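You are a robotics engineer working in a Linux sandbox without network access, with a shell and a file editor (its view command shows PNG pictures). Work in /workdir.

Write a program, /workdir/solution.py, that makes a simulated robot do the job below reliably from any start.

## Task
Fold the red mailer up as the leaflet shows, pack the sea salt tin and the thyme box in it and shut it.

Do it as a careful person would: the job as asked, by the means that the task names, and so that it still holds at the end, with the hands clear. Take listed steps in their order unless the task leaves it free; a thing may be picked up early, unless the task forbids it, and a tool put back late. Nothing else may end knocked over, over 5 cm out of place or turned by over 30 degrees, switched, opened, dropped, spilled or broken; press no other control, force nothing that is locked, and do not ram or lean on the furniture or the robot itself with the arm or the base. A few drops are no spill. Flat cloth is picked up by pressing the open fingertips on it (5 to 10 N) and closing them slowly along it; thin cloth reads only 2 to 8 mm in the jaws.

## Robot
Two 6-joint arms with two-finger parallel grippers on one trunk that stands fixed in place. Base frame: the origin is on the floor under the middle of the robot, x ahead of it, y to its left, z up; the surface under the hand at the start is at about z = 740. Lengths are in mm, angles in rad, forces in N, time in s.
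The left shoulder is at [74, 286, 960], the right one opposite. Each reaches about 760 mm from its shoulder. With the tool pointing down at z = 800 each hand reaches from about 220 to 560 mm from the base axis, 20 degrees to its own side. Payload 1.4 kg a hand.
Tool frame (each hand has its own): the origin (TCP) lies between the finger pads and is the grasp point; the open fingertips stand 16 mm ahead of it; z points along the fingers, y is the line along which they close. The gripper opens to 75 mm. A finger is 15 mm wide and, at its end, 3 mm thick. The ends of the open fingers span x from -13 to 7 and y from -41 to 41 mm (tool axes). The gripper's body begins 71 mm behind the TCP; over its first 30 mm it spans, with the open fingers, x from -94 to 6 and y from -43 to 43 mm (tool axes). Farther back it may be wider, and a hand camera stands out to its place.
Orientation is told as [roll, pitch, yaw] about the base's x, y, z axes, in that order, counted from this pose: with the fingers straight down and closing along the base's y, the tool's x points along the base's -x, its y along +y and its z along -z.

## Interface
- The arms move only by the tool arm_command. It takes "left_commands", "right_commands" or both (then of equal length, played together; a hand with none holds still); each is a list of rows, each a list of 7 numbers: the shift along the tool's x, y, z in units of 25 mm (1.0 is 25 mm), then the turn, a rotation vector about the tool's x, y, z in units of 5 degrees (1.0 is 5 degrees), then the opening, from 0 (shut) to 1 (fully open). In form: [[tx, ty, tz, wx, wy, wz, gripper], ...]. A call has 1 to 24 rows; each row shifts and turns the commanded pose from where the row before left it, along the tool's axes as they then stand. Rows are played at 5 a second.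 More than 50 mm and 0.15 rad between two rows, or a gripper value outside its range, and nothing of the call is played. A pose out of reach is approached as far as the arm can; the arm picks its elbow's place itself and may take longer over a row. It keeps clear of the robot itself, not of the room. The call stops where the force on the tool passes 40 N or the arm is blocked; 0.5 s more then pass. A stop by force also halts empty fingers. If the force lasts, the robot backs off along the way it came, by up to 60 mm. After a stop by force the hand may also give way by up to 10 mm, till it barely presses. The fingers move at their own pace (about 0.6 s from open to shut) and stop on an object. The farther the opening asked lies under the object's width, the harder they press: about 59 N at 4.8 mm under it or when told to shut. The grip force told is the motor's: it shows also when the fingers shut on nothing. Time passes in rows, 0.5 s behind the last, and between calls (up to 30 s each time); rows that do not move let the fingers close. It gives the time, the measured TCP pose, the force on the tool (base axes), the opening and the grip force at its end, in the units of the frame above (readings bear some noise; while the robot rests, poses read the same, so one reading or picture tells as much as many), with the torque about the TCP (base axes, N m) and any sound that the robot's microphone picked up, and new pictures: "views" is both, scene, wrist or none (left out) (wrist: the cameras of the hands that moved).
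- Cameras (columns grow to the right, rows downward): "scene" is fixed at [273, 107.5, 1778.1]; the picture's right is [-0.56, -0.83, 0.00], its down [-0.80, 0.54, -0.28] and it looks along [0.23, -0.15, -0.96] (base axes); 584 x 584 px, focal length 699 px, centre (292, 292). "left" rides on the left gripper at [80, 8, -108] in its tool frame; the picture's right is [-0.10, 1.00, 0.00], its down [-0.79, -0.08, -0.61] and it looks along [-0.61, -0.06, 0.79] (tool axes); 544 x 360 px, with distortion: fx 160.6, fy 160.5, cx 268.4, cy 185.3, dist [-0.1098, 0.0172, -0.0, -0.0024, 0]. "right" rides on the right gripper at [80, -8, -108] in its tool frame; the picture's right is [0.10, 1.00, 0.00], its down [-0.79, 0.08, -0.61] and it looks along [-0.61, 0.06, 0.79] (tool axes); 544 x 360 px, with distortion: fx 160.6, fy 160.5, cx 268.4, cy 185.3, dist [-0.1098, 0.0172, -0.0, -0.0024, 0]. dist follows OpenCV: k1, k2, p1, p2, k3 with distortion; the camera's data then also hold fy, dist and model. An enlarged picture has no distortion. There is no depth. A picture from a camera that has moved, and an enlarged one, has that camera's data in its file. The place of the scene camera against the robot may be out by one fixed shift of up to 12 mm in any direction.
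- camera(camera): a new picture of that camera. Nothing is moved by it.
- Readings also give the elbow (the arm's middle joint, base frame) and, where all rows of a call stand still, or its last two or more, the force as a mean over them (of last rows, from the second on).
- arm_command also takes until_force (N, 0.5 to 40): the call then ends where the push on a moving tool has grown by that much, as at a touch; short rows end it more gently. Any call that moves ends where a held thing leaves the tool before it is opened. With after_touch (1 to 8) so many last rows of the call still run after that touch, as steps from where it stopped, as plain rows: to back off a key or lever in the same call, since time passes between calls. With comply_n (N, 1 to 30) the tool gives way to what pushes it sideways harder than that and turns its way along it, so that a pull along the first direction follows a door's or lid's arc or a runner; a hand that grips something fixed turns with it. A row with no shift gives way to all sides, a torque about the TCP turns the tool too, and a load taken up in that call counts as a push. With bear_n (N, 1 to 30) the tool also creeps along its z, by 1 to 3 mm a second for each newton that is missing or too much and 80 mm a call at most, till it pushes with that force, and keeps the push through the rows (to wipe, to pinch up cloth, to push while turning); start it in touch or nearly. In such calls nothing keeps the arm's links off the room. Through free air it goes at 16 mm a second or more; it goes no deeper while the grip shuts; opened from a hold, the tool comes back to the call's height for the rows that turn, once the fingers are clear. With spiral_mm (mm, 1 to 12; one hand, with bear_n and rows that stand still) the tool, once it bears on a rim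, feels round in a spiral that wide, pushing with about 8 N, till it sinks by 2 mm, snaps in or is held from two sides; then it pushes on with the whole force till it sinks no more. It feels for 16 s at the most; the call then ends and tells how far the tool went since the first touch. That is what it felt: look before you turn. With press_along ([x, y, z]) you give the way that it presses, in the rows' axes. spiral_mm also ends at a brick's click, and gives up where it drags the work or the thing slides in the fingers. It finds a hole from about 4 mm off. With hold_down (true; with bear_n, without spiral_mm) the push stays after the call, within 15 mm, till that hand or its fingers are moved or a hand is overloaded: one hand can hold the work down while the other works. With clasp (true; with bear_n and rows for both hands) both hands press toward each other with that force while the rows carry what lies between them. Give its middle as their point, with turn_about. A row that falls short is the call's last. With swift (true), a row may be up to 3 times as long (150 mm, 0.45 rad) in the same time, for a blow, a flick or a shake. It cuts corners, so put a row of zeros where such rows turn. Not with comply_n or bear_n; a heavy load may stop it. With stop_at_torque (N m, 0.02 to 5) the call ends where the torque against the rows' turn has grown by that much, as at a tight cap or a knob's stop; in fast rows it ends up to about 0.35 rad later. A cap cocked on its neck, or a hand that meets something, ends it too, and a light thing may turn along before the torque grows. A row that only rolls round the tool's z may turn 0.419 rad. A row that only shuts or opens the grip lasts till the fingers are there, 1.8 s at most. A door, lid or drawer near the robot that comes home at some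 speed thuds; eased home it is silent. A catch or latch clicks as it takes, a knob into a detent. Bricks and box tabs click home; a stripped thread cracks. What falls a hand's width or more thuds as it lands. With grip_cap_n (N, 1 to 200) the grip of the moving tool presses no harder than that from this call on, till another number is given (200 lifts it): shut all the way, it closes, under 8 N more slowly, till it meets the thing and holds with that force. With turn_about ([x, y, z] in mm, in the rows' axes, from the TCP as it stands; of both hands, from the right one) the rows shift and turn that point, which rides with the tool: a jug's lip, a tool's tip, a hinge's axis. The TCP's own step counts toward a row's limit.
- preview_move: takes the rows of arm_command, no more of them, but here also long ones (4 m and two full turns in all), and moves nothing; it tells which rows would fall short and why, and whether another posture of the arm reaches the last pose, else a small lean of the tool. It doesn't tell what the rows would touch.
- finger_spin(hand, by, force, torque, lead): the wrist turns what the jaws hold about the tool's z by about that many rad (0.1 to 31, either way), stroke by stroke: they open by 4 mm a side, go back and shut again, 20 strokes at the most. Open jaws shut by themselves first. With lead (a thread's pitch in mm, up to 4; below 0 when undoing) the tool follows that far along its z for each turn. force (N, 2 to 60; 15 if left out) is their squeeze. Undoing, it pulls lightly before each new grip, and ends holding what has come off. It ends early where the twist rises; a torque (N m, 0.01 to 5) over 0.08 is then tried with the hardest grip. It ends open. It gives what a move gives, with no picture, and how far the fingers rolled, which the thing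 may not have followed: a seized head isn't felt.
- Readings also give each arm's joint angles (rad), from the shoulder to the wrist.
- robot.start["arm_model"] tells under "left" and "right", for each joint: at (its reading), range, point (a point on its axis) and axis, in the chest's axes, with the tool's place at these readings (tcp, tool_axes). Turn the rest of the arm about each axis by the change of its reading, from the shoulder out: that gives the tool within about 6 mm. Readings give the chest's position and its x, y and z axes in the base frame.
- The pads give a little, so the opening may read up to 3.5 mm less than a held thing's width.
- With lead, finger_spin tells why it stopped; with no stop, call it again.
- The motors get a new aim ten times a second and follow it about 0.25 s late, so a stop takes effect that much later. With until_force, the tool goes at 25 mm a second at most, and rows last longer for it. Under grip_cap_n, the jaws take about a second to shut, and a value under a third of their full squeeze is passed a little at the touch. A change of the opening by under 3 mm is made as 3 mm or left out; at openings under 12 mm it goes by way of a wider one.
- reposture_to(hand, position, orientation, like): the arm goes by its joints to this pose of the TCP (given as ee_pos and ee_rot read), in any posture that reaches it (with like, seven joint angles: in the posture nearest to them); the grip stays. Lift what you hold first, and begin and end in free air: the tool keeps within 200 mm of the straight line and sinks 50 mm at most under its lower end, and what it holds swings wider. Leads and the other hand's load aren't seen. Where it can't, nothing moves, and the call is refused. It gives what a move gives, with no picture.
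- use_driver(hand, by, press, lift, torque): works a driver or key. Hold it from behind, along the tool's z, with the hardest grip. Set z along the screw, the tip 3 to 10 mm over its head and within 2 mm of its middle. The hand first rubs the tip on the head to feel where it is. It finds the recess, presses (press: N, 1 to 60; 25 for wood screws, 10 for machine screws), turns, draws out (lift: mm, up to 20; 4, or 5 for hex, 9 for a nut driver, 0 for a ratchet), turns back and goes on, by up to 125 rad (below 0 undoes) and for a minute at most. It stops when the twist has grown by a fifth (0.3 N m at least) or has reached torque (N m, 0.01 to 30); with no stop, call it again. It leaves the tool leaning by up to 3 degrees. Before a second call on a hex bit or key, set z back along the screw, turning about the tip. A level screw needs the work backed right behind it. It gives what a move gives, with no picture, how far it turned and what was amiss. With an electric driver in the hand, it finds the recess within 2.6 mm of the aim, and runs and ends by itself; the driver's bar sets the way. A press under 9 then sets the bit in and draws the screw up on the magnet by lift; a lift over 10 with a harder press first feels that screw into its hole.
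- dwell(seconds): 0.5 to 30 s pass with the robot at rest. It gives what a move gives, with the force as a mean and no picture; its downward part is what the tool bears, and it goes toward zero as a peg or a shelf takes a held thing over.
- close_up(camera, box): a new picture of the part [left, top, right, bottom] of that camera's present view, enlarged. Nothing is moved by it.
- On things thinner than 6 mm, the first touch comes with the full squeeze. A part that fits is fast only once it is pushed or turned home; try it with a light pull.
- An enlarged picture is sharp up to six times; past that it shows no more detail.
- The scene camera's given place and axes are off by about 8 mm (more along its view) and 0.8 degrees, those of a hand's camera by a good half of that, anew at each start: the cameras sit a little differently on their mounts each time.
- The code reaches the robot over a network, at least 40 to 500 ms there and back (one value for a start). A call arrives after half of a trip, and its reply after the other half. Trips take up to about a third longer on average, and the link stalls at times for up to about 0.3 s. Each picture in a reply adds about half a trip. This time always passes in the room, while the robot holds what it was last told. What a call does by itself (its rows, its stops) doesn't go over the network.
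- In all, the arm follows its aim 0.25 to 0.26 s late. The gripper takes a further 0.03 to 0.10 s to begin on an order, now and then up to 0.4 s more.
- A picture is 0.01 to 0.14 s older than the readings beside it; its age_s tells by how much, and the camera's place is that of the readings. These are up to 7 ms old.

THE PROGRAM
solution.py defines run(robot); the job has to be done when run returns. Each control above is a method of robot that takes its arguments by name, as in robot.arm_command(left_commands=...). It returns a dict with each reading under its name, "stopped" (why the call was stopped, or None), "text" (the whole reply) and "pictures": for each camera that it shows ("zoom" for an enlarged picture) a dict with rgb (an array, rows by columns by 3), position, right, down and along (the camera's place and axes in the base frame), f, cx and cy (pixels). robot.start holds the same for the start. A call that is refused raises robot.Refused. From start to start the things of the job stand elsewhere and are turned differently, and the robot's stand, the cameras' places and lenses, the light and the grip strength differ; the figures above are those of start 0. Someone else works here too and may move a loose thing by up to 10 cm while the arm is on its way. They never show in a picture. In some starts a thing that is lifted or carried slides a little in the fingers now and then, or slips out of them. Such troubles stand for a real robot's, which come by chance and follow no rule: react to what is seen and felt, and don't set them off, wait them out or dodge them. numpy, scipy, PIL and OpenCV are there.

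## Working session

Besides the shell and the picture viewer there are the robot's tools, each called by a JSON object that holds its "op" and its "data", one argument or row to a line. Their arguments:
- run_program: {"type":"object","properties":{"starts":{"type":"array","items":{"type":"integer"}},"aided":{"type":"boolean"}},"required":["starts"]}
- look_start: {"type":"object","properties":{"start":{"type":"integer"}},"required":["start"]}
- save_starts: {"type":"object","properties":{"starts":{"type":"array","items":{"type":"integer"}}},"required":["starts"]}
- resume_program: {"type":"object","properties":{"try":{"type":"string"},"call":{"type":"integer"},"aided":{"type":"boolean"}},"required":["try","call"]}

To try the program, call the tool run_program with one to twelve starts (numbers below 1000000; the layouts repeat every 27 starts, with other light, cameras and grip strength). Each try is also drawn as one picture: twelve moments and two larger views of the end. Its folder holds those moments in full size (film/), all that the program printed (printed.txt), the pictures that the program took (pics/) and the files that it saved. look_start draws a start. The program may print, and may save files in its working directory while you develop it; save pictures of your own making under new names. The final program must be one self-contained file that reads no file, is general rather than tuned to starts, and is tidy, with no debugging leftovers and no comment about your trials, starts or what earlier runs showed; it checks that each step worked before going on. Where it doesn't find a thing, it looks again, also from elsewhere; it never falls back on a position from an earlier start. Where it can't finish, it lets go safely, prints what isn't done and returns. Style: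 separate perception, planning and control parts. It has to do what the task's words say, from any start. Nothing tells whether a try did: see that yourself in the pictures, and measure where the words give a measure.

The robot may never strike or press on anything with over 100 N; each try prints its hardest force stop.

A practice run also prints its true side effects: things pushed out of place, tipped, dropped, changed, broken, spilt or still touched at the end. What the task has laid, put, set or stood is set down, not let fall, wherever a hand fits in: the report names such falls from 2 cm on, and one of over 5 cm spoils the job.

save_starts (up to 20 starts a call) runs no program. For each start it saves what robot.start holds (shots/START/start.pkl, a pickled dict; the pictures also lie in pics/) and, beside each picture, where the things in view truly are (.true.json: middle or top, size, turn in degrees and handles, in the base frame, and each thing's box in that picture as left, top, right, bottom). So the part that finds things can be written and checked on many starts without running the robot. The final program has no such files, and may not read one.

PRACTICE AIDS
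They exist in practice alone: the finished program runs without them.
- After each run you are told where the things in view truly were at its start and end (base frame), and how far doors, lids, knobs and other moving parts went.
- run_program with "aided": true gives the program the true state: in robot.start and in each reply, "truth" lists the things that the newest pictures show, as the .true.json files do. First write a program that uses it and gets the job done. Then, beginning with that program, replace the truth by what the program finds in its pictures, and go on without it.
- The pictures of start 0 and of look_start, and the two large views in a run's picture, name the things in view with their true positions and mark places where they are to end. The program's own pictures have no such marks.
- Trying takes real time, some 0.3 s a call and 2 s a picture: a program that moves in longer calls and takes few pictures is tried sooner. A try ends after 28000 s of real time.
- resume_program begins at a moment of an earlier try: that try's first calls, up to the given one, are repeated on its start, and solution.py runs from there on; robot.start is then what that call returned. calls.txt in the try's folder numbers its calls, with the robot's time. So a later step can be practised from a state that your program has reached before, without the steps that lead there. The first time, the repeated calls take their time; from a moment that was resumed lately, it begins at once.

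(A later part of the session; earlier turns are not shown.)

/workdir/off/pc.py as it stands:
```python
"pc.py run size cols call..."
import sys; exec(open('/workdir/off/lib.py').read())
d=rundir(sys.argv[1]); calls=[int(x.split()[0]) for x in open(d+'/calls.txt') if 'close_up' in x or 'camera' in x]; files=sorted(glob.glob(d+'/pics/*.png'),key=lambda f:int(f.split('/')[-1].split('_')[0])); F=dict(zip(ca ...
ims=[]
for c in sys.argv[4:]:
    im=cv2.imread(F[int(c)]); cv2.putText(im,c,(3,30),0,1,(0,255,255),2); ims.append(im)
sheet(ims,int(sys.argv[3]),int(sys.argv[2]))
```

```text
truly, at the start (base frame, mm): red mailer middle [444.0, 19.0, 741.0], turned -109.0 degrees; sea salt tin middle [633.0, 244.0, 749.0], turned -18.0 degrees; red mailer inside top [448.0, 18.0, 743.0], turned -109.0 degrees; thyme box middle [532.0, -337.0, 749.0], turned -167.0 degrees; bamboo tray middle [500.0, 530.0, 750.0], turned -90.0 degrees; grooved side middle [389.0, -555.0, 764.0], turned 90.0 degrees; grooved side middle [460.0, -555.0, 764.0], turned -90.0 degrees; carved tile middle [549.0, -540.0, 748.0], turned -96.0 degrees; red mailer left inner wall middle [503.0, 196.0, 741.0], turned to 0.0 degrees (shut 90.0, open 0.0); red mailer right inner wall middle [385.0, -157.0, 741.0], turned to 0.0 degrees (shut 90.0, open 0.0); red mailer left front ear middle [401.0, 148.0, 741.0], turned to -0.0 degrees (shut 90.0, open 0.0); red mailer left wall top middle [493.0, 164.0, 741.0], turned to 0.0 degrees (shut 90.0, open 0.0)
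truly, at the end (base frame, mm): red mailer middle [403.0, -13.0, 741.0], turned -101.0 degrees; sea salt tin middle [417.0, 32.0, 752.0], turned -12.0 degrees; red mailer inside top [407.0, -14.0, 743.0], turned -101.0 degrees; red mailer right wall top middle [387.0, -97.0, 802.0], turned to 93.5 degrees (shut 90.0, open 0.0); red mailer right outer wall middle [386.0, -100.0, 772.0], turned to 89.6 degrees (shut 90.0, open 0.0); red mailer right inner wall middle [388.0, -93.0, 772.0], turned to 85.9 degrees (shut 90.0, open 0.0); red mailer right lid wing middle [391.0, -84.0, 778.0], turned to 102.5 degrees (shut 90.0, open 0.0); red mailer right front ear middle [358.0, -91.0, 771.0], turned to 89.5 degrees (shut 90.0, open 0.0); red mailer left wall top middle [419.0, 70.0, 802.0], turned to 93.5 degrees (shut 90.0, open 0.0); red mailer left outer wall middle [420.0, 74.0, 772.0], turned to 89.6 degrees (shut 90.0, open 0.0); red mailer left front ear middle [390.0, 76.0, 771.0], turned to 89.5 degrees (shut 90.0, open 0.0); red mailer left inner wall middle [418.0, 67.0, 772.0], turned to 85.8 degrees (shut 90.0, open 0.0); red mailer lid middle [403.0, -13.0, 800.0], turned to 91.5 degrees (shut 90.0, open 0.0); red mailer back wall middle [454.0, -23.0, 772.0], turned to 91.1 degrees (shut 90.0, open 0.0); red mailer tuck flap middle [354.0, -4.0, 771.0], turned to 88.1 degrees (shut 90.0, open 0.0); red mailer front wall middle [351.0, -3.0, 772.0], turned to 89.3 degrees (shut 90.0, open 0.0)
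truly, parts that move: red mailer left inner wall turns from 90 (shut) to 0 (open) degrees: 0 at the start, 0 to 106.7 on the way, 85.8 at the end; red mailer right inner wall turns from 90 (shut) to 0 (open) degrees: 0 at the start, 0 to 109.2 on the way, 85.9 at the end; red mailer left front ear turns from 90 (shut) to 0 (open) degrees: -0 at the start, -23.8 to 152.4 on the way, 89.5 at the end; red mailer left wall top turns from 90 (shut) to 0 (open) degrees: 0 at the start, 0 to 98.3 on the way, 93.5 at the end; red mailer right wall top turns from 90 (shut) to 0 (open) degrees: 0 at the start, -0.3 to 98.2 on the way, 93.5 at the end; red mailer left outer wall turns from 90 (shut) to 0 (open) degrees: -0 at the start, -0 to 89.9 on the way, 89.6 at the end; red mailer right outer wall turns from 90 (shut) to 0 (open) degrees: -0 at the start, -0.2 to 90.5 on the way, 89.6 at the end; red mailer front wall turns from 90 (shut) to 0 (open) degrees: 0 at the start, 0 to 146.7 on the way, 89.3 at the end
cal0.96 | DONE n=588

start 42: the program ran to its end; ended at 1128 s after 683 calls; force stops 0; side effects: none; picture: runs/083_start42/film.png
truly, at the start (base frame, mm): red mailer middle [457.0, -70.0, 741.0], turned 69.0 degrees; sea salt tin middle [557.0, 287.0, 749.0], turned 161.0 degrees; red mailer inside top [453.0, -68.0, 743.0], turned 69.0 degrees; thyme box middle [548.0, -290.0, 749.0], turned 152.0 degrees; grooved side middle [389.0, -555.0, 764.0], turned 90.0 degrees; grooved side middle [460.0, -555.0, 764.0], turned -90.0 degrees; bamboo tray middle [500.0, 530.0, 750.0], turned -90.0 degrees; red mailer left inner wall middle [390.0, -243.0, 741.0], turned to 0.0 degrees (shut 90.0, open 0.0); carved tile middle [549.0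, -540.0, 748.0], turned -96.0 degrees; red mailer left wall top middle [402.0, -212.0, 741.0], turned to 0.0 degrees (shut 90.0, open 0.0); carved tile middle [549.0, -620.0, 748.0], turned -86.0 degrees; red mailer left outer wall middle [414.0, -181.0, 741.0], turned to -0.0 degrees (shut 90.0, open 0.0); red mailer left back ear middle [342.0, -141.0, 741.0], turned to 0.0 degrees (shut 90.0, open 0.0); red mailer right lid wing middle [339.0, 82.0, 741.0], turned to 0.0 degrees (shut 90.0, open 0.0)
truly, at the end (base frame, mm): red mailer middle [382.0, 14.0, 741.0], turned -103.0 degrees; sea salt tin middle [398.0, 53.0, 752.0], turned 167.0 degrees; red mailer inside top [386.0, 13.0, 743.0], turned -103.0 degrees; thyme box middle [372.0, -24.0, 752.0], turned 167.0 degrees; red mailer right wall top middle [363.0, -69.0, 802.0], turned to 93.5 degrees (shut 90.0, open 0.0); red mailer left wall top middle [401.0, 97.0, 803.0], turned to 90.2 degrees (shut 90.0, open 0.0); red mailer right back ear middle [391.0, -75.0, 770.0], turned to 89.5 degrees (shut 90.0, open 0.0); red mailer right outer wall middle [362.0, -72.0, 772.0], turned to 89.6 degrees (shut 90.0, open 0.0); red mailer left outer wall middle [402.0, 100.0, 772.0], turned to 89.6 degrees (shut 90.0, open 0.0); red mailer left front ear middle [372.0, 103.0, 771.0], turned to 89.7 degrees (shut 90.0, open 0.0); red mailer right inner wall middle [364.0, -65.0, 772.0], turned to 85.8 degrees (shut 90.0, open 0.0); red mailer left inner wall middle [400.0, 93.0, 773.0], turned to 89.1 degrees (shut 90.0, open 0.0); red mailer right lid wing middle [366.0, -59.0, 778.0], turned to 95.9 degrees (shut 90.0, open 0.0); red mailer left lid wing middle [400.0, 88.0, 778.0], turned to 92.0 degrees (shut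 90.0, open 0.0); red mailer left back ear middle [429.0, 90.0, 770.0], turned to 89.8 degrees (shut 90.0, open 0.0); red mailer right front ear middle [334.0, -62.0, 771.0], turned to 89.5 degrees (shut 90.0, open 0.0)
truly, parts that move: red mailer left inner wall turns from 90 (shut) to 0 (open) degrees: 0 at the start, 0 to 110.6 on the way, 89.1 at the end; red mailer left wall top turns from 90 (shut) to 0 (open) degrees: 0 at the start, -0.2 to 98.1 on the way, 90.2 at the end; red mailer left outer wall turns from 90 (shut) to 0 (open) degrees: -0 at the start, -0 to 90 on the way, 89.6 at the end; red mailer left back ear turns from 90 (shut) to 0 (open) degrees: 0 at the start, -20.5 to 159 on the way, 89.8 at the end; red mailer right lid wing turns from 90 (shut) to 0 (open) degrees: 0 at the start, 0 to 167.9 on the way, 95.9 at the end; red mailer left front ear turns from 90 (shut) to 0 (open) degrees: -0 at the start, -24.5 to 156 on the way, 89.7 at the end; red mailer left lid wing turns from 90 (shut) to 0 (open) degrees: 0 at the start, -10.1 to 167.9 on the way, 92 at the end; red mailer right back ear turns from 90 (shut) to 0 (open) degrees: 0 at the start, -20.5 to 153.2 on the way, 89.5 at the end
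cal0.91 | 22!steer_tuck:the tuck is not inside | 22#2 | DONE n=683

start 49: the program ran to its end; ended at 1395 s after 697 calls; force stops 0; side effects: none; picture: runs/083_start49/film.png
truly, at the start (base frame, mm): red mailer middle [417.0, 55.0, 741.0], turned -150.0 degrees; sea salt tin middle [337.0, 337.0, 749.0], turned 159.0 degrees; red mailer inside top [419.0, 52.0, 743.0], turned -150.0 degrees; thyme box middle [307.0, -192.0, 749.0], turned -171.0 degrees; red mailer right back ear middle [364.0, -69.0, 741.0], turned to 0.0 degrees (shut 90.0, open 0.0); red mailer front wall middle [376.0, 127.0, 741.0], turned to 0.0 degrees (shut 90.0, open 0.0); red mailer right wall top middle [284.0, -21.0, 741.0], turned to 0.0 degrees (shut 90.0, open 0.0); red mailer right inner wall middle [255.0, -37.0, 741.0], turned to 0.0 degrees (shut 90.0, open 0.0); red mailer right outer wall middle [314.0, -4.0, 741.0], turned to -0.0 degrees (shut 90.0, open 0.0); red mailer right lid wing middle [412.0, -137.0, 741.0], turned to 0.0 degrees (shut 90.0, open 0.0); red mailer left front ear middle [470.0, 179.0, 741.0], turned to -0.0 degrees (shut 90.0, open 0.0); red mailer right front ear middle [283.0, 73.0, 741.0], turned to -0.0 degrees (shut 90.0, open 0.0); red mailer back wall middle [458.0, -17.0, 741.0], turned to -0.0 degrees (shut 90.0, open 0.0); red mailer lid middle [498.0, -88.0, 741.0], turned to -0.0 degrees (shut 90.0, open 0.0); red mailer left outer wall middle [520.0, 114.0, 741.0], turned to -0.0 degrees (shut 90.0, open 0.0); red mailer left wall top middle [550.0, 131.0, 741.0], turned to 0.0 degrees (shut 90.0, open 0.0)
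truly, at the end (base frame, mm): red mailer middle [426.0, 6.0, 741.0], turned -89.0 degrees; sea salt tin middle [432.0, 40.0, 752.0], turned -180.0 degrees; red mailer inside top [430.0, 6.0, 743.0], turned -89.0 degrees; thyme box middle [432.0, -27.0, 752.0], turned -179.0 degrees; red mailer right wall top middle [427.0, -79.0, 802.0], turned to 93.6 degrees (shut 90.0, open 0.0); red mailer left wall top middle [424.0, 91.0, 802.0], turned to 92.8 degrees (shut 90.0, open 0.0); red mailer right outer wall middle [427.0, -83.0, 772.0], turned to 89.6 degrees (shut 90.0, open 0.0); red mailer right back ear middle [456.0, -79.0, 770.0], turned to 89.5 degrees (shut 90.0, open 0.0); red mailer left outer wall middle [424.0, 94.0, 772.0], turned to 89.6 degrees (shut 90.0, open 0.0); red mailer left back ear middle [453.0, 91.0, 770.0], turned to 89.8 degrees (shut 90.0, open 0.0); red mailer right inner wall middle [427.0, -76.0, 772.0], turned to 85.8 degrees (shut 90.0, open 0.0); red mailer right lid wing middle [428.0, -70.0, 778.0], turned to 94.2 degrees (shut 90.0, open 0.0); red mailer left inner wall middle [424.0, 87.0, 772.0], turned to 86.5 degrees (shut 90.0, open 0.0); red mailer right front ear middle [397.0, -80.0, 771.0], turned to 89.5 degrees (shut 90.0, open 0.0); red mailer left lid wing middle [425.0, 78.0, 778.0], turned to 103.2 degrees (shut 90.0, open 0.0); red mailer left front ear middle [394.0, 90.0, 771.0], turned to 89.5 degrees (shut 90.0, open 0.0)
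truly, parts that move: red mailer right back ear turns from 90 (shut) to 0 (open) degrees: 0 at the start, -27.9 to 158.5 on the way, 89.5 at the end; red mailer front wall turns from 90 (shut) to 0 (open) degrees: 0 at the start, 0 to 146.9 on the way, 89.3 at the end; red mailer right wall top turns from 90 (shut) to 0 (open) degrees: 0 at the start, -0.3 to 98.2 on the way, 93.6 at the end; red mailer right inner wall turns from 90 (shut) to 0 (open) degrees: 0 at the start, 0 to 109.3 on the way, 85.8 at the end; red mailer right outer wall turns from 90 (shut) to 0 (open) degrees: -0 at the start, -0.1 to 90.5 on the way, 89.6 at the end; red mailer right lid wing turns from 90 (shut) to 0 (open) degrees: 0 at the start, 0 to 169.8 on the way, 94.2 at the end; red mailer left front ear turns from 90 (shut) to 0 (open) degrees: -0 at the start, -24.5 to 153.7 on the way, 89.5 at the end; red mailer right front ear turns from 90 (shut) to 0 (open) degrees: -0 at the start, -24.5 to 155.3 on the way, 89.5 at the end
cal0.97 | 1!pick:the sea salt tin has moved | 1#2 | 20#2 | DONE n=697

start 131: the program ran to its end; ended at 1100 s after 594 calls; force stops 0; side effects: none; picture: runs/083_start131/film.png
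truly, at the start (base frame, mm): red mailer middle [368.0, -76.0, 741.0], turned -98.0 degrees; sea salt tin middle [533.0, 154.0, 749.0], turned -153.0 degrees; red mailer inside top [372.0, -77.0, 743.0], turned -98.0 degrees; thyme box middle [419.0, -373.0, 749.0], turned 79.0 degrees; red mailer right inner wall middle [342.0, -260.0, 741.0], turned to 0.0 degrees (shut 90.0, open 0.0); red mailer right wall top middle [347.0, -227.0, 741.0], turned to 0.0 degrees (shut 90.0, open 0.0); red mailer right outer wall middle [352.0, -194.0, 741.0], turned to -0.0 degrees (shut 90.0, open 0.0); red mailer right back ear middle [434.0, -194.0, 741.0], turned to 0.0 degrees (shut 90.0, open 0.0); red mailer right front ear middle [273.0, -172.0, 741.0], turned to -0.0 degrees (shut 90.0, open 0.0); red mailer right lid wing middle [518.0, -197.0, 741.0], turned to 0.0 degrees (shut 90.0, open 0.0); red mailer back wall middle [451.0, -88.0, 741.0], turned to -0.0 degrees (shut 90.0, open 0.0); bamboo tray middle [450.0, 480.0, 750.0], turned -90.0 degrees; red mailer front wall middle [287.0, -65.0, 741.0], turned to 0.0 degrees (shut 90.0, open 0.0); red mailer lid middle [531.0, -99.0, 741.0], turned to -0.0 degrees (shut 90.0, open 0.0); red mailer tuck flap middle [608.0, -110.0, 741.0], turned to -0.0 degrees (shut 90.0, open 0.0); red mailer left back ear middle [464.0, 19.0, 741.0], turned to 0.0 degrees (shut 90.0, open 0.0)
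truly, at the end (base frame, mm): red mailer middle [420.0, 1.0, 741.0], turned -90.0 degrees; sea salt tin middle [426.0, 37.0, 752.0], turned 180.0 degrees; red mailer inside top [424.0, 1.0, 743.0], turned -90.0 degrees; thyme box middle [423.0, -33.0, 752.0], turned -178.0 degrees; red mailer right wall top middle [420.0, -84.0, 802.0], turned to 92.7 degrees (shut 90.0, open 0.0); red mailer left wall top middle [421.0, 86.0, 802.0], turned to 93.5 degrees (shut 90.0, open 0.0); red mailer left outer wall middle [421.0, 90.0, 772.0], turned to 89.6 degrees (shut 90.0, open 0.0); red mailer right outer wall middle [420.0, -87.0, 772.0], turned to 89.6 degrees (shut 90.0, open 0.0); red mailer right back ear middle [449.0, -84.0, 770.0], turned to 89.5 degrees (shut 90.0, open 0.0); red mailer left back ear middle [450.0, 86.0, 770.0], turned to 89.5 degrees (shut 90.0, open 0.0); red mailer right inner wall middle [420.0, -80.0, 772.0], turned to 86.6 degrees (shut 90.0, open 0.0); red mailer left inner wall middle [421.0, 83.0, 772.0], turned to 85.8 degrees (shut 90.0, open 0.0); red mailer right lid wing middle [421.0, -74.0, 778.0], turned to 94.5 degrees (shut 90.0, open 0.0); red mailer left lid wing middle [422.0, 76.0, 778.0], turned to 94.4 degrees (shut 90.0, open 0.0); red mailer left front ear middle [391.0, 87.0, 771.0], turned to 89.5 degrees (shut 90.0, open 0.0); red mailer right front ear middle [390.0, -84.0, 771.0], turned to 89.5 degrees (shut 90.0, open 0.0)
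truly, parts that move: red mailer right inner wall turns from 90 (shut) to 0 (open) degrees: 0 at the start, 0 to 111.2 on the way, 86.6 at the end; red mailer right wall top turns from 90 (shut) to 0 (open) degrees: 0 at the start, 0 to 98.1 on the way, 92.7 at the end; red mailer right outer wall turns from 90 (shut) to 0 (open) degrees: -0 at the start, -0.2 to 90.5 on the way, 89.6 at the end; red mailer right back ear turns from 90 (shut) to 0 (open) degrees: 0 at the start, -27.6 to 154.8 on the way, 89.5 at the end; red mailer right front ear turns from 90 (shut) to 0 (open) degrees: -0 at the start, -23.7 to 155.7 on the way, 89.5 at the end; red mailer right lid wing turns from 90 (shut) to 0 (open) degrees: 0 at the start, 0 to 168.9 on the way, 94.5 at the end; red mailer back wall turns from 90 (shut) to 0 (open) degrees: -0 at the start, -0.1 to 146.3 on the way, 91.3 at the end; red mailer front wall turns from 90 (shut) to 0 (open) degrees: 0 at the start, 0 to 146.7 on the way, 89.3 at the end
cal0.95 | DONE n=594
```

```bash
cd /workdir; awk '/STEP 18/{f=1} f' runs/083_start90/log.txt | cut -c1-150 | head -70
```

```text
[426 792] STEP 18 pack the thyme box
[427 798]    pick:18 r m0,-1,1 g75 F0,2,4
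[428 798] ITEM pick:18 thy 565,-246,-172 0.83 d[-0.  -0.5  0. ][0. 0. 0.] e[-0.6 -0.3  0. ] tilt0 uv[244. 147.   9.]
[429 800]    pick:20 r m-1,2,2 g75 F0,2,4
[430 801]    pick:20 r m0,-1,-4 g75 F1,-1,2
[431 802]    pick:20 r m1,-2,-1 g75 F0,2,-4
[432 803]    pick:20 r m0,0,1 g75 F-4,16,-2
[433 804]    pick:21 r m0,1,4 g75 F0,2,3
[434 805]    pick:21 r m0,1,1 g75 F1,1,3
[435 806]    pick:21 r m0,0,0 g75 F0,1,3
[436 810]    pick:23 r m0,-1,-1 g47 F2,-5,4
[437 812]    pick:26 r m-1,2,0 g47 F0,4,-4
[438 816]    carry_in:4 r m-8,6,3 g47 F1,1,-5
[439 817]    carry_in:4 r m3,-4,1 g47 F5,-5,1
[440 818]    carry_in:4 r m4,-4,-2 g47 F4,-6,1
[441 818]    carry_in:4 r m0,-1,-1 g47 F0,1,-4
[444 818] LOOK carry_in:4 s100/150 l180/200 r129/153 @375,2,-121 t-0 e-0.5,4.6,-0.1 T0
[444 818] ## 18!carry_in:the mailer has moved
[445 824]    withdraw:10 l m1,0,11 g20 F-4,7,5
[446 826]    withdraw:13 l m4,-6,4 g0 F-7,6,-1
[447 830]    withdraw:6 r m0,-1,1 g47 F-1,0,3
[448 833]    withdraw:6 r m-5,2,2 g75 F-1,-1,-4
[449 833] ITEM withdraw:6 thy 372,-358,-99 0.78 d[ 2.5 -3.5  0. ][0.  0.  0.8] e[ 1.7 -2.7  0. ] tilt0 uv[306.7 186.6   9. ]
[450 837]    withdraw:10 r m-2,5,2 g75 F-2,-1,-4
[451 839]    withdraw:13 r m1,1,-3 g0 F5,-8,-2
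[452 840]    complete:10 l m2,0,3 g0 F-6,5,0 r m1,-3,0 g0 F5,-8,-1
[455 840] LOOK complete:10 s140/195 l272/282 r264/282 @372,4,-122 t-0 e-0.6,0.5,-0.4 T0
[455 840] ## 18#2
[456 844]    hold_front:7 r m2,-2,0 g34 F0,0,4
[457 846]    hold_front:7 r m-4,2,3 g34 F0,0,4
[458 846]    hold_front:7 r m-2,1,1 g34 F-1,0,4
[459 847]    hold_front:7 r m1,-1,-1 g34 F-2,0,2
[462 847] LOOK hold_front:7 s161/178 l170/173 r157/169 @311,74,-172 t0 e-1.0,0.2,0.3 T0
[462 847] ## 18!hold_front:the mailer has moved
[463 853]    withdraw:10 l m-5,1,1 g20 F9,1,-4
[464 854]    withdraw:13 l m3,1,2 g0 F-1,1,2
[465 858]    withdraw:10 r m-3,-4,6 g54 F2,-1,-5
[466 861]    withdraw:13 r m-3,2,-1 g0 F9,-1,-1
[467 862]    complete:10 l m-1,0,0 g0 F-2,1,3 r m2,1,0 g0 F10,-2,-2
[470 862] LOOK complete:10 s243/269 l203/208 r175/180 @308,78,-175 t1 e-0.3,-0.1,0.3 T0
[470 862] ## 18#3
[471 867]    hold_front:7 r m-93,9,1 g34 F3,10,-1
[472 868]    hold_front:7 r m-88,20,-7 g34 F-5,-10,-2
[473 869]    hold_front:7 r m-82,31,9 g34 F-4,-8,0
[474 870]    hold_front:7 r m-83,41,-1 g34 F-3,-10,-2
[477 870] LOOK hold_front:7 s53/55 l101/107 r93/93 @314,206,-183 t0 e-0.8,0.1,0.6 T0
[477 870] ## 18!hold_front:the mailer has moved
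[478 875]    withdraw:10 l m-2,1,3 g20 F-3,1,0
[479 876]    withdraw:13 l m1,2,2 g0 F-2,1,2
[480 880]    withdraw:10 r m18,-5,5 g54 F1,0,-4
[481 883]    withdraw:13 r m-6,4,-3 g0 F9,1,-1
[482 884]    complete:10 l m-2,0,0 g0 F0,1,2 r m1,4,-1 g0 F10,2,0
[485 884] LOOK complete:10 s246/257 l192/195 r161/169 @314,207,-183 t0 e-0.2,-0.4,0.3 T0
[485 884] ## 18#4
[486 889]    hold_front:7 r m-63,37,-2 g32 F4,12,-2 right hand out of reach, approached as far as the arm can: row 13 (row 13: the arm can't take that
[487 890]    hold_front:7 r m-72,43,-23 g35 F-5,-16,-1
[488 891]    hold_front:7 r m-71,43,-31 g35 F-4,-16,0 right hand out of reach, approached as far as the arm can: row 1 (row 1: the arm would meet the 
[489 892]    hold_front:7 r m-71,42,-31 g35 F-4,-17,0 right hand out of reach, approached as far as the arm can: row 1 (row 1: the arm would meet the 
[489 892] ## 18!hold_front:a pose was out of reach
[490 896]    withdraw:10 l m0,1,7 g20 F-7,-3,3
[491 897]    withdraw:13 l m3,2,2 g0 F-1,-2,2
[492 898]    withdraw:10 r m-41,-6,-61 g35 F2,9,1 right hand out of reach, approached as far as the arm can: row 2 (row 2: the arm can't take that pos
[493 902]    withdraw:13 r m-51,-4,-84 g0 F10,4,1
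[494 902]    complete:10 l m-2,1,-2 g0 F-1,-1,1 r m-45,-4,-82 g0 F11,3,2
[497 902] LOOK complete:10 s154/162 l69/71 r122/134 @325,311,-193 t0 e-0.2,-0.4,-0.2 T0
[497 902] ## 18#5
[498 908]    hold_front:7 r m-127,146,-70 g23 F0,5,3 right hand out of reach, approached as far as the arm can: row 11 (row 11: the arm can't take tha
[499 909]    hold_front:7 r m-122,117,-17 g34 F-4,-14,0 the right forearm leant on something, up to 6 N
[500 910]    hold_front:7 r m-123,94,-39 g34 F-3,-7,-2
[501 910]    hold_front:7 STOP stopped in row 4 (right hand): the force on the tool passed its limit at 123 N (the readings are fro
```

```bash
cd /workdir && awk '/STEP 17/{f=1} f' runs/083_start61/log.txt | cut -c1-170 | sed -n '18,48p'; cat off/dry2.py; grep -h -B1 "mailer has moved" runs/0[6-8]*/log.txt | grep LOOK | cut -c1-120
```

```text
[410 870]    pick:20 l m2,-1,-1 g75 F0,-9,3
[411 872]    pick:20 l m1,-1,-1 g75 F-1,-8,2
[412 873]    pick:20 l m1,3,2 g75 F-1,-8,2
[413 874]    pick:21 l m0,2,2 g75 F0,1,4
[414 876]    pick:21 l m0,0,-1 g75 F0,2,5
[415 879]    pick:23 l m1,1,-1 g52 F0,-1,4
[416 881]    pick:26 l m0,-4,-3 g52 F1,-2,-6
[417 883]    carry_in:4 l m7,5,1 g52 F-1,0,-5
[418 884]    carry_in:4 l m-5,-5,-1 g52 F-2,2,-4
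[419 885]    carry_in:4 l m-4,-5,0 g52 F0,0,-4
[420 886]    carry_in:4 l m-1,-2,1 g52 F-1,-1,-4
[423 886] LOOK carry_in:4 s181/242 l229/253 r205/233 @419,-1,-90 t-0 e-1.0,1.2,-0.3 T0
[424 891]    carry_in:4 l m5,0,0 g52 F-8,-5,-1
[425 892]    carry_in:4 l m0,-2,0 g52 F2,1,2
[426 893]    carry_in:4 l m-2,-1,-1 g52 F9,6,-1
[427 894]    carry_in:4 l m-1,0,-1 g52 F9,5,-2
[430 894] LOOK carry_in:4 s116/144 l175/234 r174/211 @420,-56,-92 t0 e-0.8,0.7,-0.7 T0
[430 894] ## 17!carry_in:the mailer has moved
[431 901]    withdraw:10 r m1,1,6 g20 F0,9,4
[432 902]    withdraw:13 r m0,-5,-2 g0 F-2,1,2
[433 907]    withdraw:6 l m-2,-3,1 g52 F1,1,3
[434 908]    withdraw:6 l m-1,-2,0 g52 F0,-8,3
[435 908]    withdraw:6 STOP stopped in row 6 (left hand): the force on the tool passed its limit at 40 N (the readings are from 
[436 914]    withdraw:10 l m2,5,4 g75 F1,-1,-4
[437 916]    withdraw:13 l m-3,3,-3 g0 F0,-11,-2
[438 917]    complete:10 l m0,-2,-1 g0 F0,-12,0 r m1,0,0 g0 F0,0,-4
[441 917] LOOK complete:10 s184/240 l188/215 r187/216 @420,-57,-92 t-0 e-0.6,0.7,-0.6 T0
[441 917] ## 17#2
[442 924]    hold_front:7 r m1,-3,-1 g34 F-2,8,-2
[443 925]    hold_front:7 r m-1,2,1 g34 F-1,7,-2
[444 926]    hold_front:7 r m-1,0,1 g34 F0,7,-3
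"dry run with ideal robot and perception. usage: dry2.py layouts edge,leaflet,cy laststep"
import os; os.environ['OMP_NUM_THREADS']=os.environ['OPENBLAS_NUM_THREADS']='1'
import sys,pickle; C={}; exec(open('/workdir/off/chk.py').read(),C); sys.path.insert(0,'/workdir/off'); from things import find
for _f in 'kin blank arm see see2 plan ctl eyes job'.split(): exec(compile(open(f'/workdir/src/{_f}.py').read(),_f,'exec'))
class Fake:
    class Refused(Exception): pass
    start=pickle.load(open('/workdir/shots/9/start.pkl','rb'))
    def dwell(s,**k): return dict(text='')
LIM=dict(room=1,lean=-1,tab=10,guard=-3,body=6,fing=2,arms=40); worst={}
def low(k,v,tag=''):
    if v<worst.get(k,(LIM[k],))[0]:
        f=sys._getframe()
        while f.f_code.co_filename!='job' or f.f_code.co_name in('go','do','reach','approach','push_through'): f=f.f_back
        worst[k]=(v,'%s@%s%d'%(tag,f.f_code.co_name[:5],f.f_lineno))
short=lambda n:str(n) if not isinstance(n,tuple) else n[0]+'LR'[n[1]>0]
ot=Arm.to; og=ArmModel.off_the_stand
def to(s,goal=None,gap=None,force=(0,0,0),at=TIP,step=30,rows=1):
    a0=s.aim; n=len(s.rows); ot(s,goal,gap,force,at,step,rows); h=s.side[0]
    for c,g in s.rows[n:]:
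        q,r=s.model.kin.solve(c); rg=s.model.kin.range; low('room',r*100,h+str(np.minimum(q-rg[:,0],rg[:,1]-q).argmin()+1))
    q=s.model.joints(s.aim)[0]; low('lean',-57*np.linalg.norm(rotlog(s.aim[:3,:3].T@s.model.kin.forward(s.model.nearest(s.aim,s.at))[:3,:3])),h) if step!=30 or np.any(force) else 0; low('guard',s.model.kin.forward(q)[0,3]-og(s.model,q)[0,3],h)
    free=step==30 and rows==1 and not np.any(force) and not J.holds.get(1 if h=='r' else -1) in('front','tuck')
    for sh in ((.2,.4,.6,.8,1) if free else (1,)):
        st={**J.state,**J.expected} if J.late else J.state
        c=C['check'](s.side,blend(a0,s.aim,sh),s.gap,footing(st),st,['floor']); low('tab',c['tab'],h)
        for k in('body','fing') if free else (): low(k,c[k][0],h+':'+short(c[k][1]))
    if np.any(force): J.late=True
    s.width=52 if J.holds.get(1 if h=='r' else -1) in ITEMS else s.gap
    return s
Arm.to=to; Arm.pose=property(lambda s:s.aim if hasattr(s,'aim') else s.reading)
def play(s,**k):
    A=[a.rows or [(a.command,a.gap)] for a in s.arms.values()]; n=max(map(len,A))
    for i in range(n-1,-1,-3): low('arms',C['arms_dist'](*A[0][min(i,len(A[0])-1)],*A[1][min(i,len(A[1])-1)]))
    for a,r in zip(s.arms.values(),A): a.command=r[-1][0]; a.rows=[]
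Rig.play=play; Eyes.view=lambda *a:None;  fit_item=lambda v,i,w,s:(w,1)
def look(s,*a): s.rig.play(); s.state={**s.state,**s.expected}; s.expected={}; s.late=False
overfold=lambda st:144
_l=Job.latch
Job.latch=lambda *a:_l(*a) or True
def survey(s):
    t=find(N,'red mailer'); s.state.update(x=t['centre'][0],y=t['centre'][1],yaw=t['yaw']); s.true={}
    for it in ITEMS: t=find(N,it.name); s.places[it]=s.true[it]=place(*t['centre'][:2],t['yaw']+90)
    s.bench=Bench(EDGE,(MAP[...,0]>LEAF)|(MAP[...,1]<CY-385)|(MAP[...,1]>CY+385))
    for k,a in s.arms.items(): a.aim=a.command=place(385,0,-90)@tilted(k,*SURVEYS[0])
def sight(s,it,g): s.rig.play(); s.true[it]=g; return g
def search(s,it,v=()): s.places[it]=s.true[it]
osl=Worker.slide
def slide(s,paths,f):
    osl(s,paths,f)
    if len(paths)==1:
        (k,p),=paths.items(); it=ITEMS[k>0]; s.true[it]=shift(apply(p[-1],TIP)-apply(p[0],TIP))@s.true[it]; print(N,'pull',k)
Worker.look,Worker.survey,Worker.sight,Worker.search,Worker.slide=look,survey,sight,search,slide
for N in eval(sys.argv[1]):
  for EDGE,LEAF,CY in eval(sys.argv[2]):
    J=Job(Fake()); J.late=False
    for i,(name,check,act) in enumerate(list(J.steps())[:int(sys.argv[3])]):
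        for k in range(3):
            if check(): break
            act(); J.rig.play() if 0 else 0
            if 'aside' in name: it=act.args[0]; worst['to']=(J.places[it][0,3],',%d'%J.places[it][1,3])
        else: print(N,name,'NOT DONE')
        if worst: print(N,EDGE,CY,i,getattr(act,'func',act).__name__,' '.join('%s=%.0f%s'%(k,*v) for k,v in worst.items())); worst.clear()
[91 154] LOOK bring_blank:10 s201/204 l160/174 r151/158 @385,46,-90 t0 e0.1,-0.2,-0.4 T0
[88 151] LOOK bring_blank:10 s211/211 l165/176 r148/160 @386,46,-90 t0 e0.2,0.5,0.1 T0
[426 897] LOOK pack:10 s169/180 l203/268 r193/241 @425,-80,-91 t-0 e-1.1,0.8,0.2 T0
[78 117] LOOK bring_blank:10 s181/181 l150/161 r155/162 @431,56,-141 t0 e0.2,-0.9,-0.0 T0
[430 894] LOOK carry_in:4 s116/144 l175/234 r174/211 @420,-56,-92 t0 e-0.8,0.7,-0.7 T0
[444 818] LOOK carry_in:4 s100/150 l180/200 r129/153 @375,2,-121 t-0 e-0.5,4.6,-0.1 T0
[462 847] LOOK hold_front:7 s161/178 l170/173 r157/169 @311,74,-172 t0 e-1.0,0.2,0.3 T0
[477 870] LOOK hold_front:7 s53/55 l101/107 r93/93 @314,206,-183 t0 e-0.8,0.1,0.6 T0
```

```bash
cd /workdir; python3 off/pc.py 083_start61 450 3 421 422 423 428 429 430
```

```text
(no output)
```

View /workdir/pics/m.png

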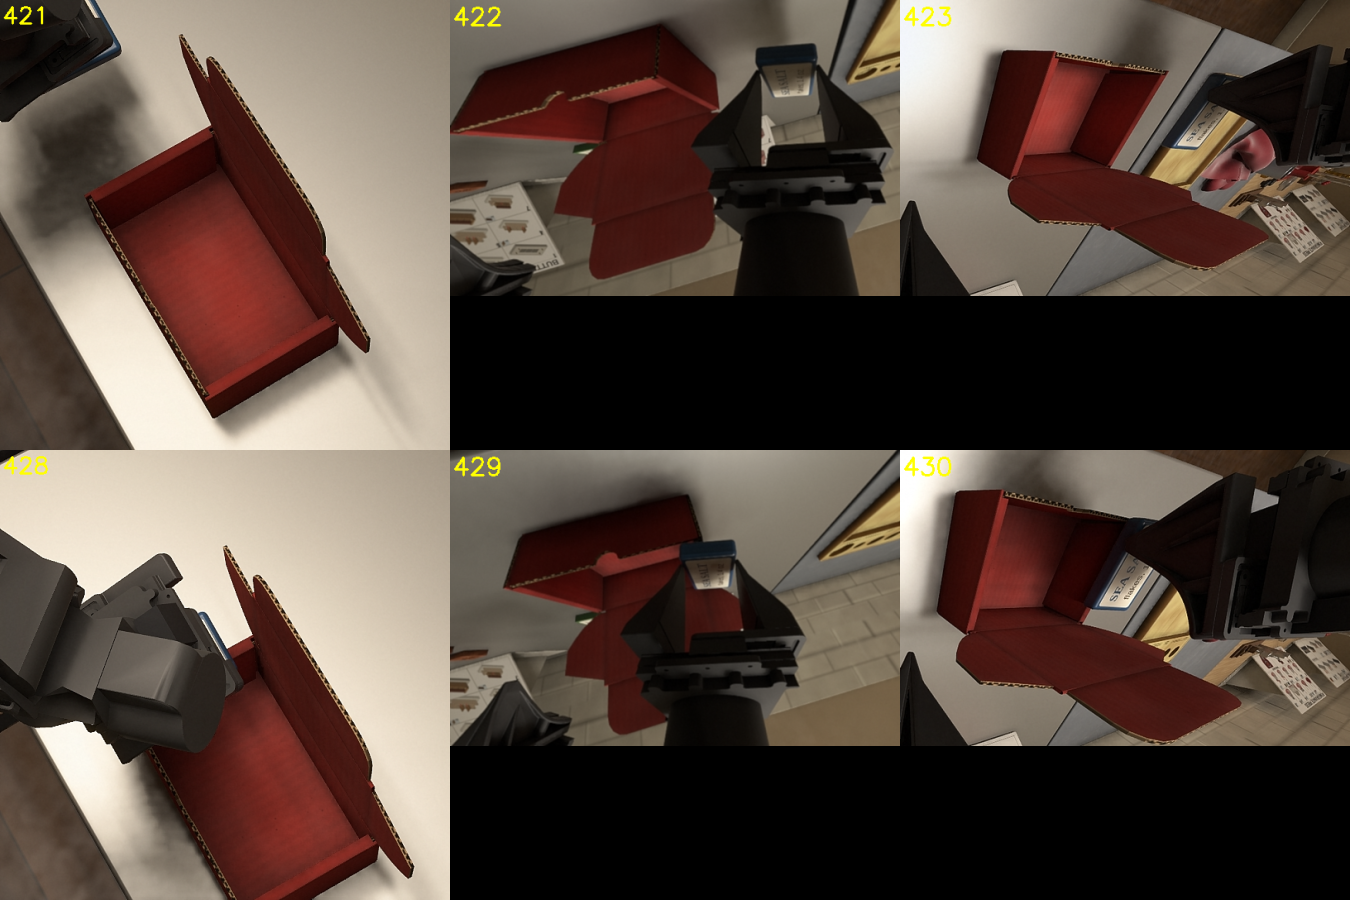

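```bash
cd /workdir; grep -h "ITEM carry_in" runs/083*/log.txt | sed 's/.*carry_in:[0-9]* //' | cut -c1-130; python3 off/pc.py 083_start90 400 3 424 428 442 443 444 453; cat src/arm.py | sed -n 1,120p
```

```text
sea 404,37,-89 0.66 d[0.1 6.8 1.9][0. 0. 0.] e[ 0.4  1.2 -0.5] tilt12 uv[-31.2 -13.5  91. ]
thy 398,-32,-89 0.76 d[-1.5  1.5 -0.3][0. 0. 0.] e[ 1.7 -0.3 -1.1] tilt12 uv[ 31.6 -21.6  86. ]
sea 403,38,-90 0.55 d[-2.   5.2 -1.3][0. 0. 0.] e[ 6.4  0.7 -1.6] tilt13 uv[-34.4 -21.4  89. ]
thy 400,-31,-90 0.73 d[-2.   0.   0.9][0. 0. 0.] e[ 0.1 -0.9 -0.6] tilt12 uv[ 27.7 -18.5  91. ]
sea 406,37,-89 0.50 d[-0.2  6.4 -3.2][0. 0. 0.] e[ 6.   0.4 -0.7] tilt13 uv[-35. -19.  87.]
thy 398,-33,-90 0.76 d[-1.1 -1.9  0.8][0. 0. 0.] e[ 1.8  0.4 -1. ] tilt12 uv[ 31. -22.  90.]
sea 400,35,-90 0.79 d[ 1.1 -0.4 -0.6][0. 0. 0.] e[ 1.8  1.9 -0. ] tilt12 uv[-31. -20.  87.]
thy 400,-33,-90 0.68 d[-0.5  0.8 -3.1][0. 0. 0.] e[ 5.1  1.7 -1.2] tilt13 uv[ 33. -24.  88.]
sea 399,36,-89 0.72 d[-0.6 -0.4 -1. ][0. 0. 0.] e[ 1.2 -1.9 -1.5] tilt12 uv[-36.3 -17.4  88. ]
thy 408,-34,-89 0.55 d[-2.2  9.   1.7][0. 0. 0.] e[ 5.2  0.2 -1.1] tilt12 uv[ 31.8 -13.6  91. ]
sea 396,36,-90 0.71 d[-1.1 -7.5 -0.9][0. 0. 0.] e[ 0.8 -0.1 -0.2] tilt12 uv[-34. -24.  89.]
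thy 403,-36,-89 0.74 d[-0.1 -0.8  0.5][0. 0. 0.] e[1.5 0.5 0.1] tilt13 uv[ 33.6 -21.6  90. ]
sea 399,34,-89 0.75 d[-0.2 -1.9  0.7][0. 0. 0.] e[ 1.  -0.3  0. ] tilt11 uv[-30. -19.  91.]
thy 396,-31,-89 0.75 d[-1.8 -1.1  1.3][0. 0. 0.] e[ 1.7 -1.2 -0.5] tilt12 uv[ 31. -24.  88.]
sea 397,31,-89 0.76 d[ 1.1 -2.2 -0.3][0. 0. 0.] e[0.3 2.3 0.5] tilt12 uv[-29.4 -21.5  88. ]
thy 404,-36,-90 0.69 d[-0.5  2.6 -2.8][0. 0. 0.] e[ 0.4  0.2 -2.2] tilt13 uv[ 31.7 -16.6  88. ]
sea 399,34,-89 0.71 d[ 0.2 -0.8  0.5][0. 0. 0.] e[ 0.4 -0.5  0.4] tilt12 uv[-33. -19.  88.]
thy 408,-37,-91 0.75 d[-1.   5.6 -1.1][0. 0. 0.] e[ 2.  -2.6 -0.5] tilt13 uv[ 31.3 -15.5  88. ]
sea 399,36,-90 0.72 d[0.2 1.1 3.4][0. 0. 0.] e[-0.  -0.8 -0.4] tilt12 uv[-34.3 -17.4  93. ]
thy 401,-34,-91 0.76 d[-1.   0.8 -0.8][0. 0. 0.] e[ 0.7 -0.3 -0.9] tilt13 uv[ 32. -19.  88.]
sea 399,32,-90 0.78 d[ 0.8 -0.7  3. ][0. 0. 0.] e[0.7 1.  0.6] tilt12 uv[-29. -20.  91.]
thy 403,-32,-90 0.73 d[-0.6  2.6 -0.4][0. 0. 0.] e[-0.4 -0.6  0. ] tilt12 uv[ 29. -14.  89.]
sea 400,35,-90 0.72 d[ 1.1 -0.8  1.5][0. 0. 0.] e[-0.3 -1.6  1.2] tilt12 uv[-35. -18.  88.]


# ---------------------------------------------------------------- model of an arm

TIP = np.array([0, 0, 16.0])
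STROKE = 75.0
STIFFNESS = np.array([80, 80, 80, 10, 10, 10.0])            # N m per rad
FRICTION = np.array([0.6, 0.4, 0.48, 0.16, 0.16, 0.145])    # N m
FRICTION_SHARE = np.array([0.15, 0.176, 0.176, 0.06, 0.1, 0.1])
FLEX = np.array([0, 1, 1.3, 6, 5, 5])                       # mrad per N m, between motor and link
DROOP = np.array([0, 0.67, 0.2, 0, 0, 0])                   # mrad per N m of the arm's weight
STAND_EDGE, STAND_LEVEL, STAND_HALF = 159.0, 832.0, 38.0    # the beam that the arms stand on, with a margin
FINGER = np.array([(x, y, z) for z, back, thick in ((17, -6, 4), (-25, -50, 18), (-48, -92, 28), (-71, -92, 28))
                   for x in (back, 8) for y in (-1, thick)], float)
HAND = [corners((-94, -48, -101), (6, 48, -66)), corners((-80, -36, -200), (-8, 36, -101)),
        corners((0, -12, -138), (70, 12, -115)), corners((60, -26, -138), (104, 26, -96))]
BALL = unit(np.vstack([corners((-1, -1, -1), (1, 1, 1)), np.eye(3), -np.eye(3)]))


def camera_pose(picture):
    axes = np.transpose([picture['right'], picture['down'], picture['along']])
    return pose(Rotation.from_matrix(axes).as_matrix(), picture['position'])


def nudge(errors):
    """A small shift (mm) and turn (mrad) of a camera in its own axes."""
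    return pose(rotvec(errors[3:6] / 1000), errors[:3])


def nudge_effects(camera):
    return np.kron(np.diag([1, 0.001]), camera[:3, :3])


class ArmModel:
    """Where hand and camera truly are, given the motors' angles and the arm's errors."""

    OFFSET, SAG, PLAY, BASE, MOUNT = (slice(k, k + 6) for k in range(0, 30, 6))
    MEAN = np.ravel([[0] * 6, [0, 1.1, 1.6, 7.4, 11, 0], [-3.3, -1.6, -0.5, -2.5, -2.3, -3], [0, 0, 0, 0, -14, 0],
                     [0] * 6])
    SPREAD = np.ravel([[13, 9, 8, 42, 25, 42], [0.01, 0.3, 0.4, 1, 2, 1], [0.3, 0.3, 0.7, 1.5, 1.2, 1.8],
                       [6, 3, 3, 5, 7, 0.01], [3.5, 3.5, 5, 5, 7, 5]])

    def __init__(self, side, start):
        self.kin = Kinematics(start['arm_model'][side], np.array([0, 0, round(start['chest position'][2])]))
        self.errors = np.array(self.MEAN, float)
        self.mount = inverse(read_pose(start, side)) @ camera_pose(start['pictures'][side])

    def torques(self, q, force=(0, 0, 0), at=TIP):
        """Joint torques from the arm's weight, and those that make the tool's point push with a force."""
        tool, points, axes = self.kin.chain(q)
        masses = np.array([0, 1.4, 1.0, 0.45, 0.4, 0.7])
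        centres = np.vstack([(points[:4] + points[1:5]) / 2, points[5], apply(tool, [-40, 0, -90])])
        beyond = np.triu(np.tile(masses, (6, 1)))
        moments = (beyond @ centres - beyond.sum(1)[:, None] * points) / 1000
        weight = -9.81 * (moments[:, 1] * axes[:, 0] - moments[:, 0] * axes[:, 1])
        return weight, np.cross(axes, (apply(tool, at) - points) / 1000) @ np.asarray(force, float)

    def bend(self, weight, push, sense):
        """How far the links stand from their motors' angles."""
        errors = self.errors
        return (errors[self.OFFSET] + errors[self.SAG] * weight + errors[self.PLAY] * sense - FLEX * push) / 1000

    def seat(self):
        """How the whole arm is shifted and tilted."""
        return shift(self.kin.points[0]) @ nudge(self.errors[self.BASE]) @ shift(-self.kin.points[0])

    def true_pose(self, motors, sense, force=(0, 0, 0), at=TIP):
        return self.seat() @ self.kin.forward(motors + self.bend(*self.torques(motors, force, at), sense))

    def camera(self, motors, sense, force, at):
        """The camera's true pose, and how each error shifts (3 rows) and turns (3 rows) it."""
        weight, push = self.torques(motors, force, at)
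        tool, points, axes = self.kin.chain(motors + self.bend(weight, push, sense))
        camera = tool @ self.mount @ nudge(self.errors[self.MOUNT])
        joints, tilts = (np.vstack([np.cross(spins, camera[:3, 3] - pivots).T, spins.T]) / 1000
                         for spins, pivots in ((axes, points), (np.eye(3), points[0])))
        effects = np.hstack([joints, joints * weight, joints * sense, np.eye(6, 3), tilts, nudge_effects(camera)])
        return self.seat() @ camera, effects

    def solids(self, tool, gap):
        """Convex pieces that enclose hand and arm."""
        points = apply(self.seat(), self.kin.chain(self.joints(tool)[0])[1])
        finger = FINGER + gap / 2 * Y
        return ([apply(tool, part) for part in (finger, finger * (1, -1, 1), *HAND)]
                + [np.vstack([a + 52 * BALL, b + 52 * BALL]) for a, b in zip(points[1:4], points[2:5])])

    def joints(self, tool):
        return self.kin.solve(inverse(self.seat()) @ tool)

    def nearest(self, tool, at):
        """Joint angles for a pose; where the wrist is at its limit, the hand turns a little about its point."""
        limits = (self.kin.range + (0.06, -0.06)).T + self.errors[self.OFFSET] / 1000
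        for _ in range(6):
            q = self.joints(tool)[0]
            excess = (q - q.clip(*limits))[3:]
            if np.abs(excess).max() < 0.005:
                break
            tool = about(apply(tool, at), rotvec(-0.8 * excess @ self.kin.chain(q)[2][3:])) @ tool
        return q

    def ease(self, tool):
        """The room (rad) that the joints have left at a pose, or less if it is too near the stand."""
        q, room = self.joints(tool)
        return min(room, 0.5 - (self.off_the_stand(q) - self.kin.forward(q))[0, 3] / 10)

    def order(self, q, sense, force, at):
        """The motor angles to ask for, so that the links come to rest at q and push with the force."""
        weight, push = self.torques(q, force, at)
        friction = FRICTION + FRICTION_SHARE * np.abs(weight - push)
        motors = q - self.bend(weight, push, sense) - DROOP * weight / 1000
        return (motors + (push + friction * sense) / STIFFNESS).clip(*(self.kin.range + (0.02, -0.02)).T)

    def off_the_stand(self, q):
        """The tool pose at q, moved ahead as far as wrist, hand and camera need to clear the robot's stand."""
        tool, points, _ = self.kin.chain(q)
        centres = np.vstack([points[3:5], apply(tool, [(-44, 0, -85), (86, 0, -122)])])
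        radii = np.array([54, 64, 74, 32.0])
        height = np.maximum(0, np.abs(centres[:, 2] - STAND_LEVEL) - STAND_HALF)
        reach = np.sqrt(np.maximum(0, radii ** 2 - height ** 2)) - 3 * np.maximum(0, height - radii)
        return shift(X * max(0, (STAND_EDGE + reach - centres[:, 0]).max())) @ tool
```

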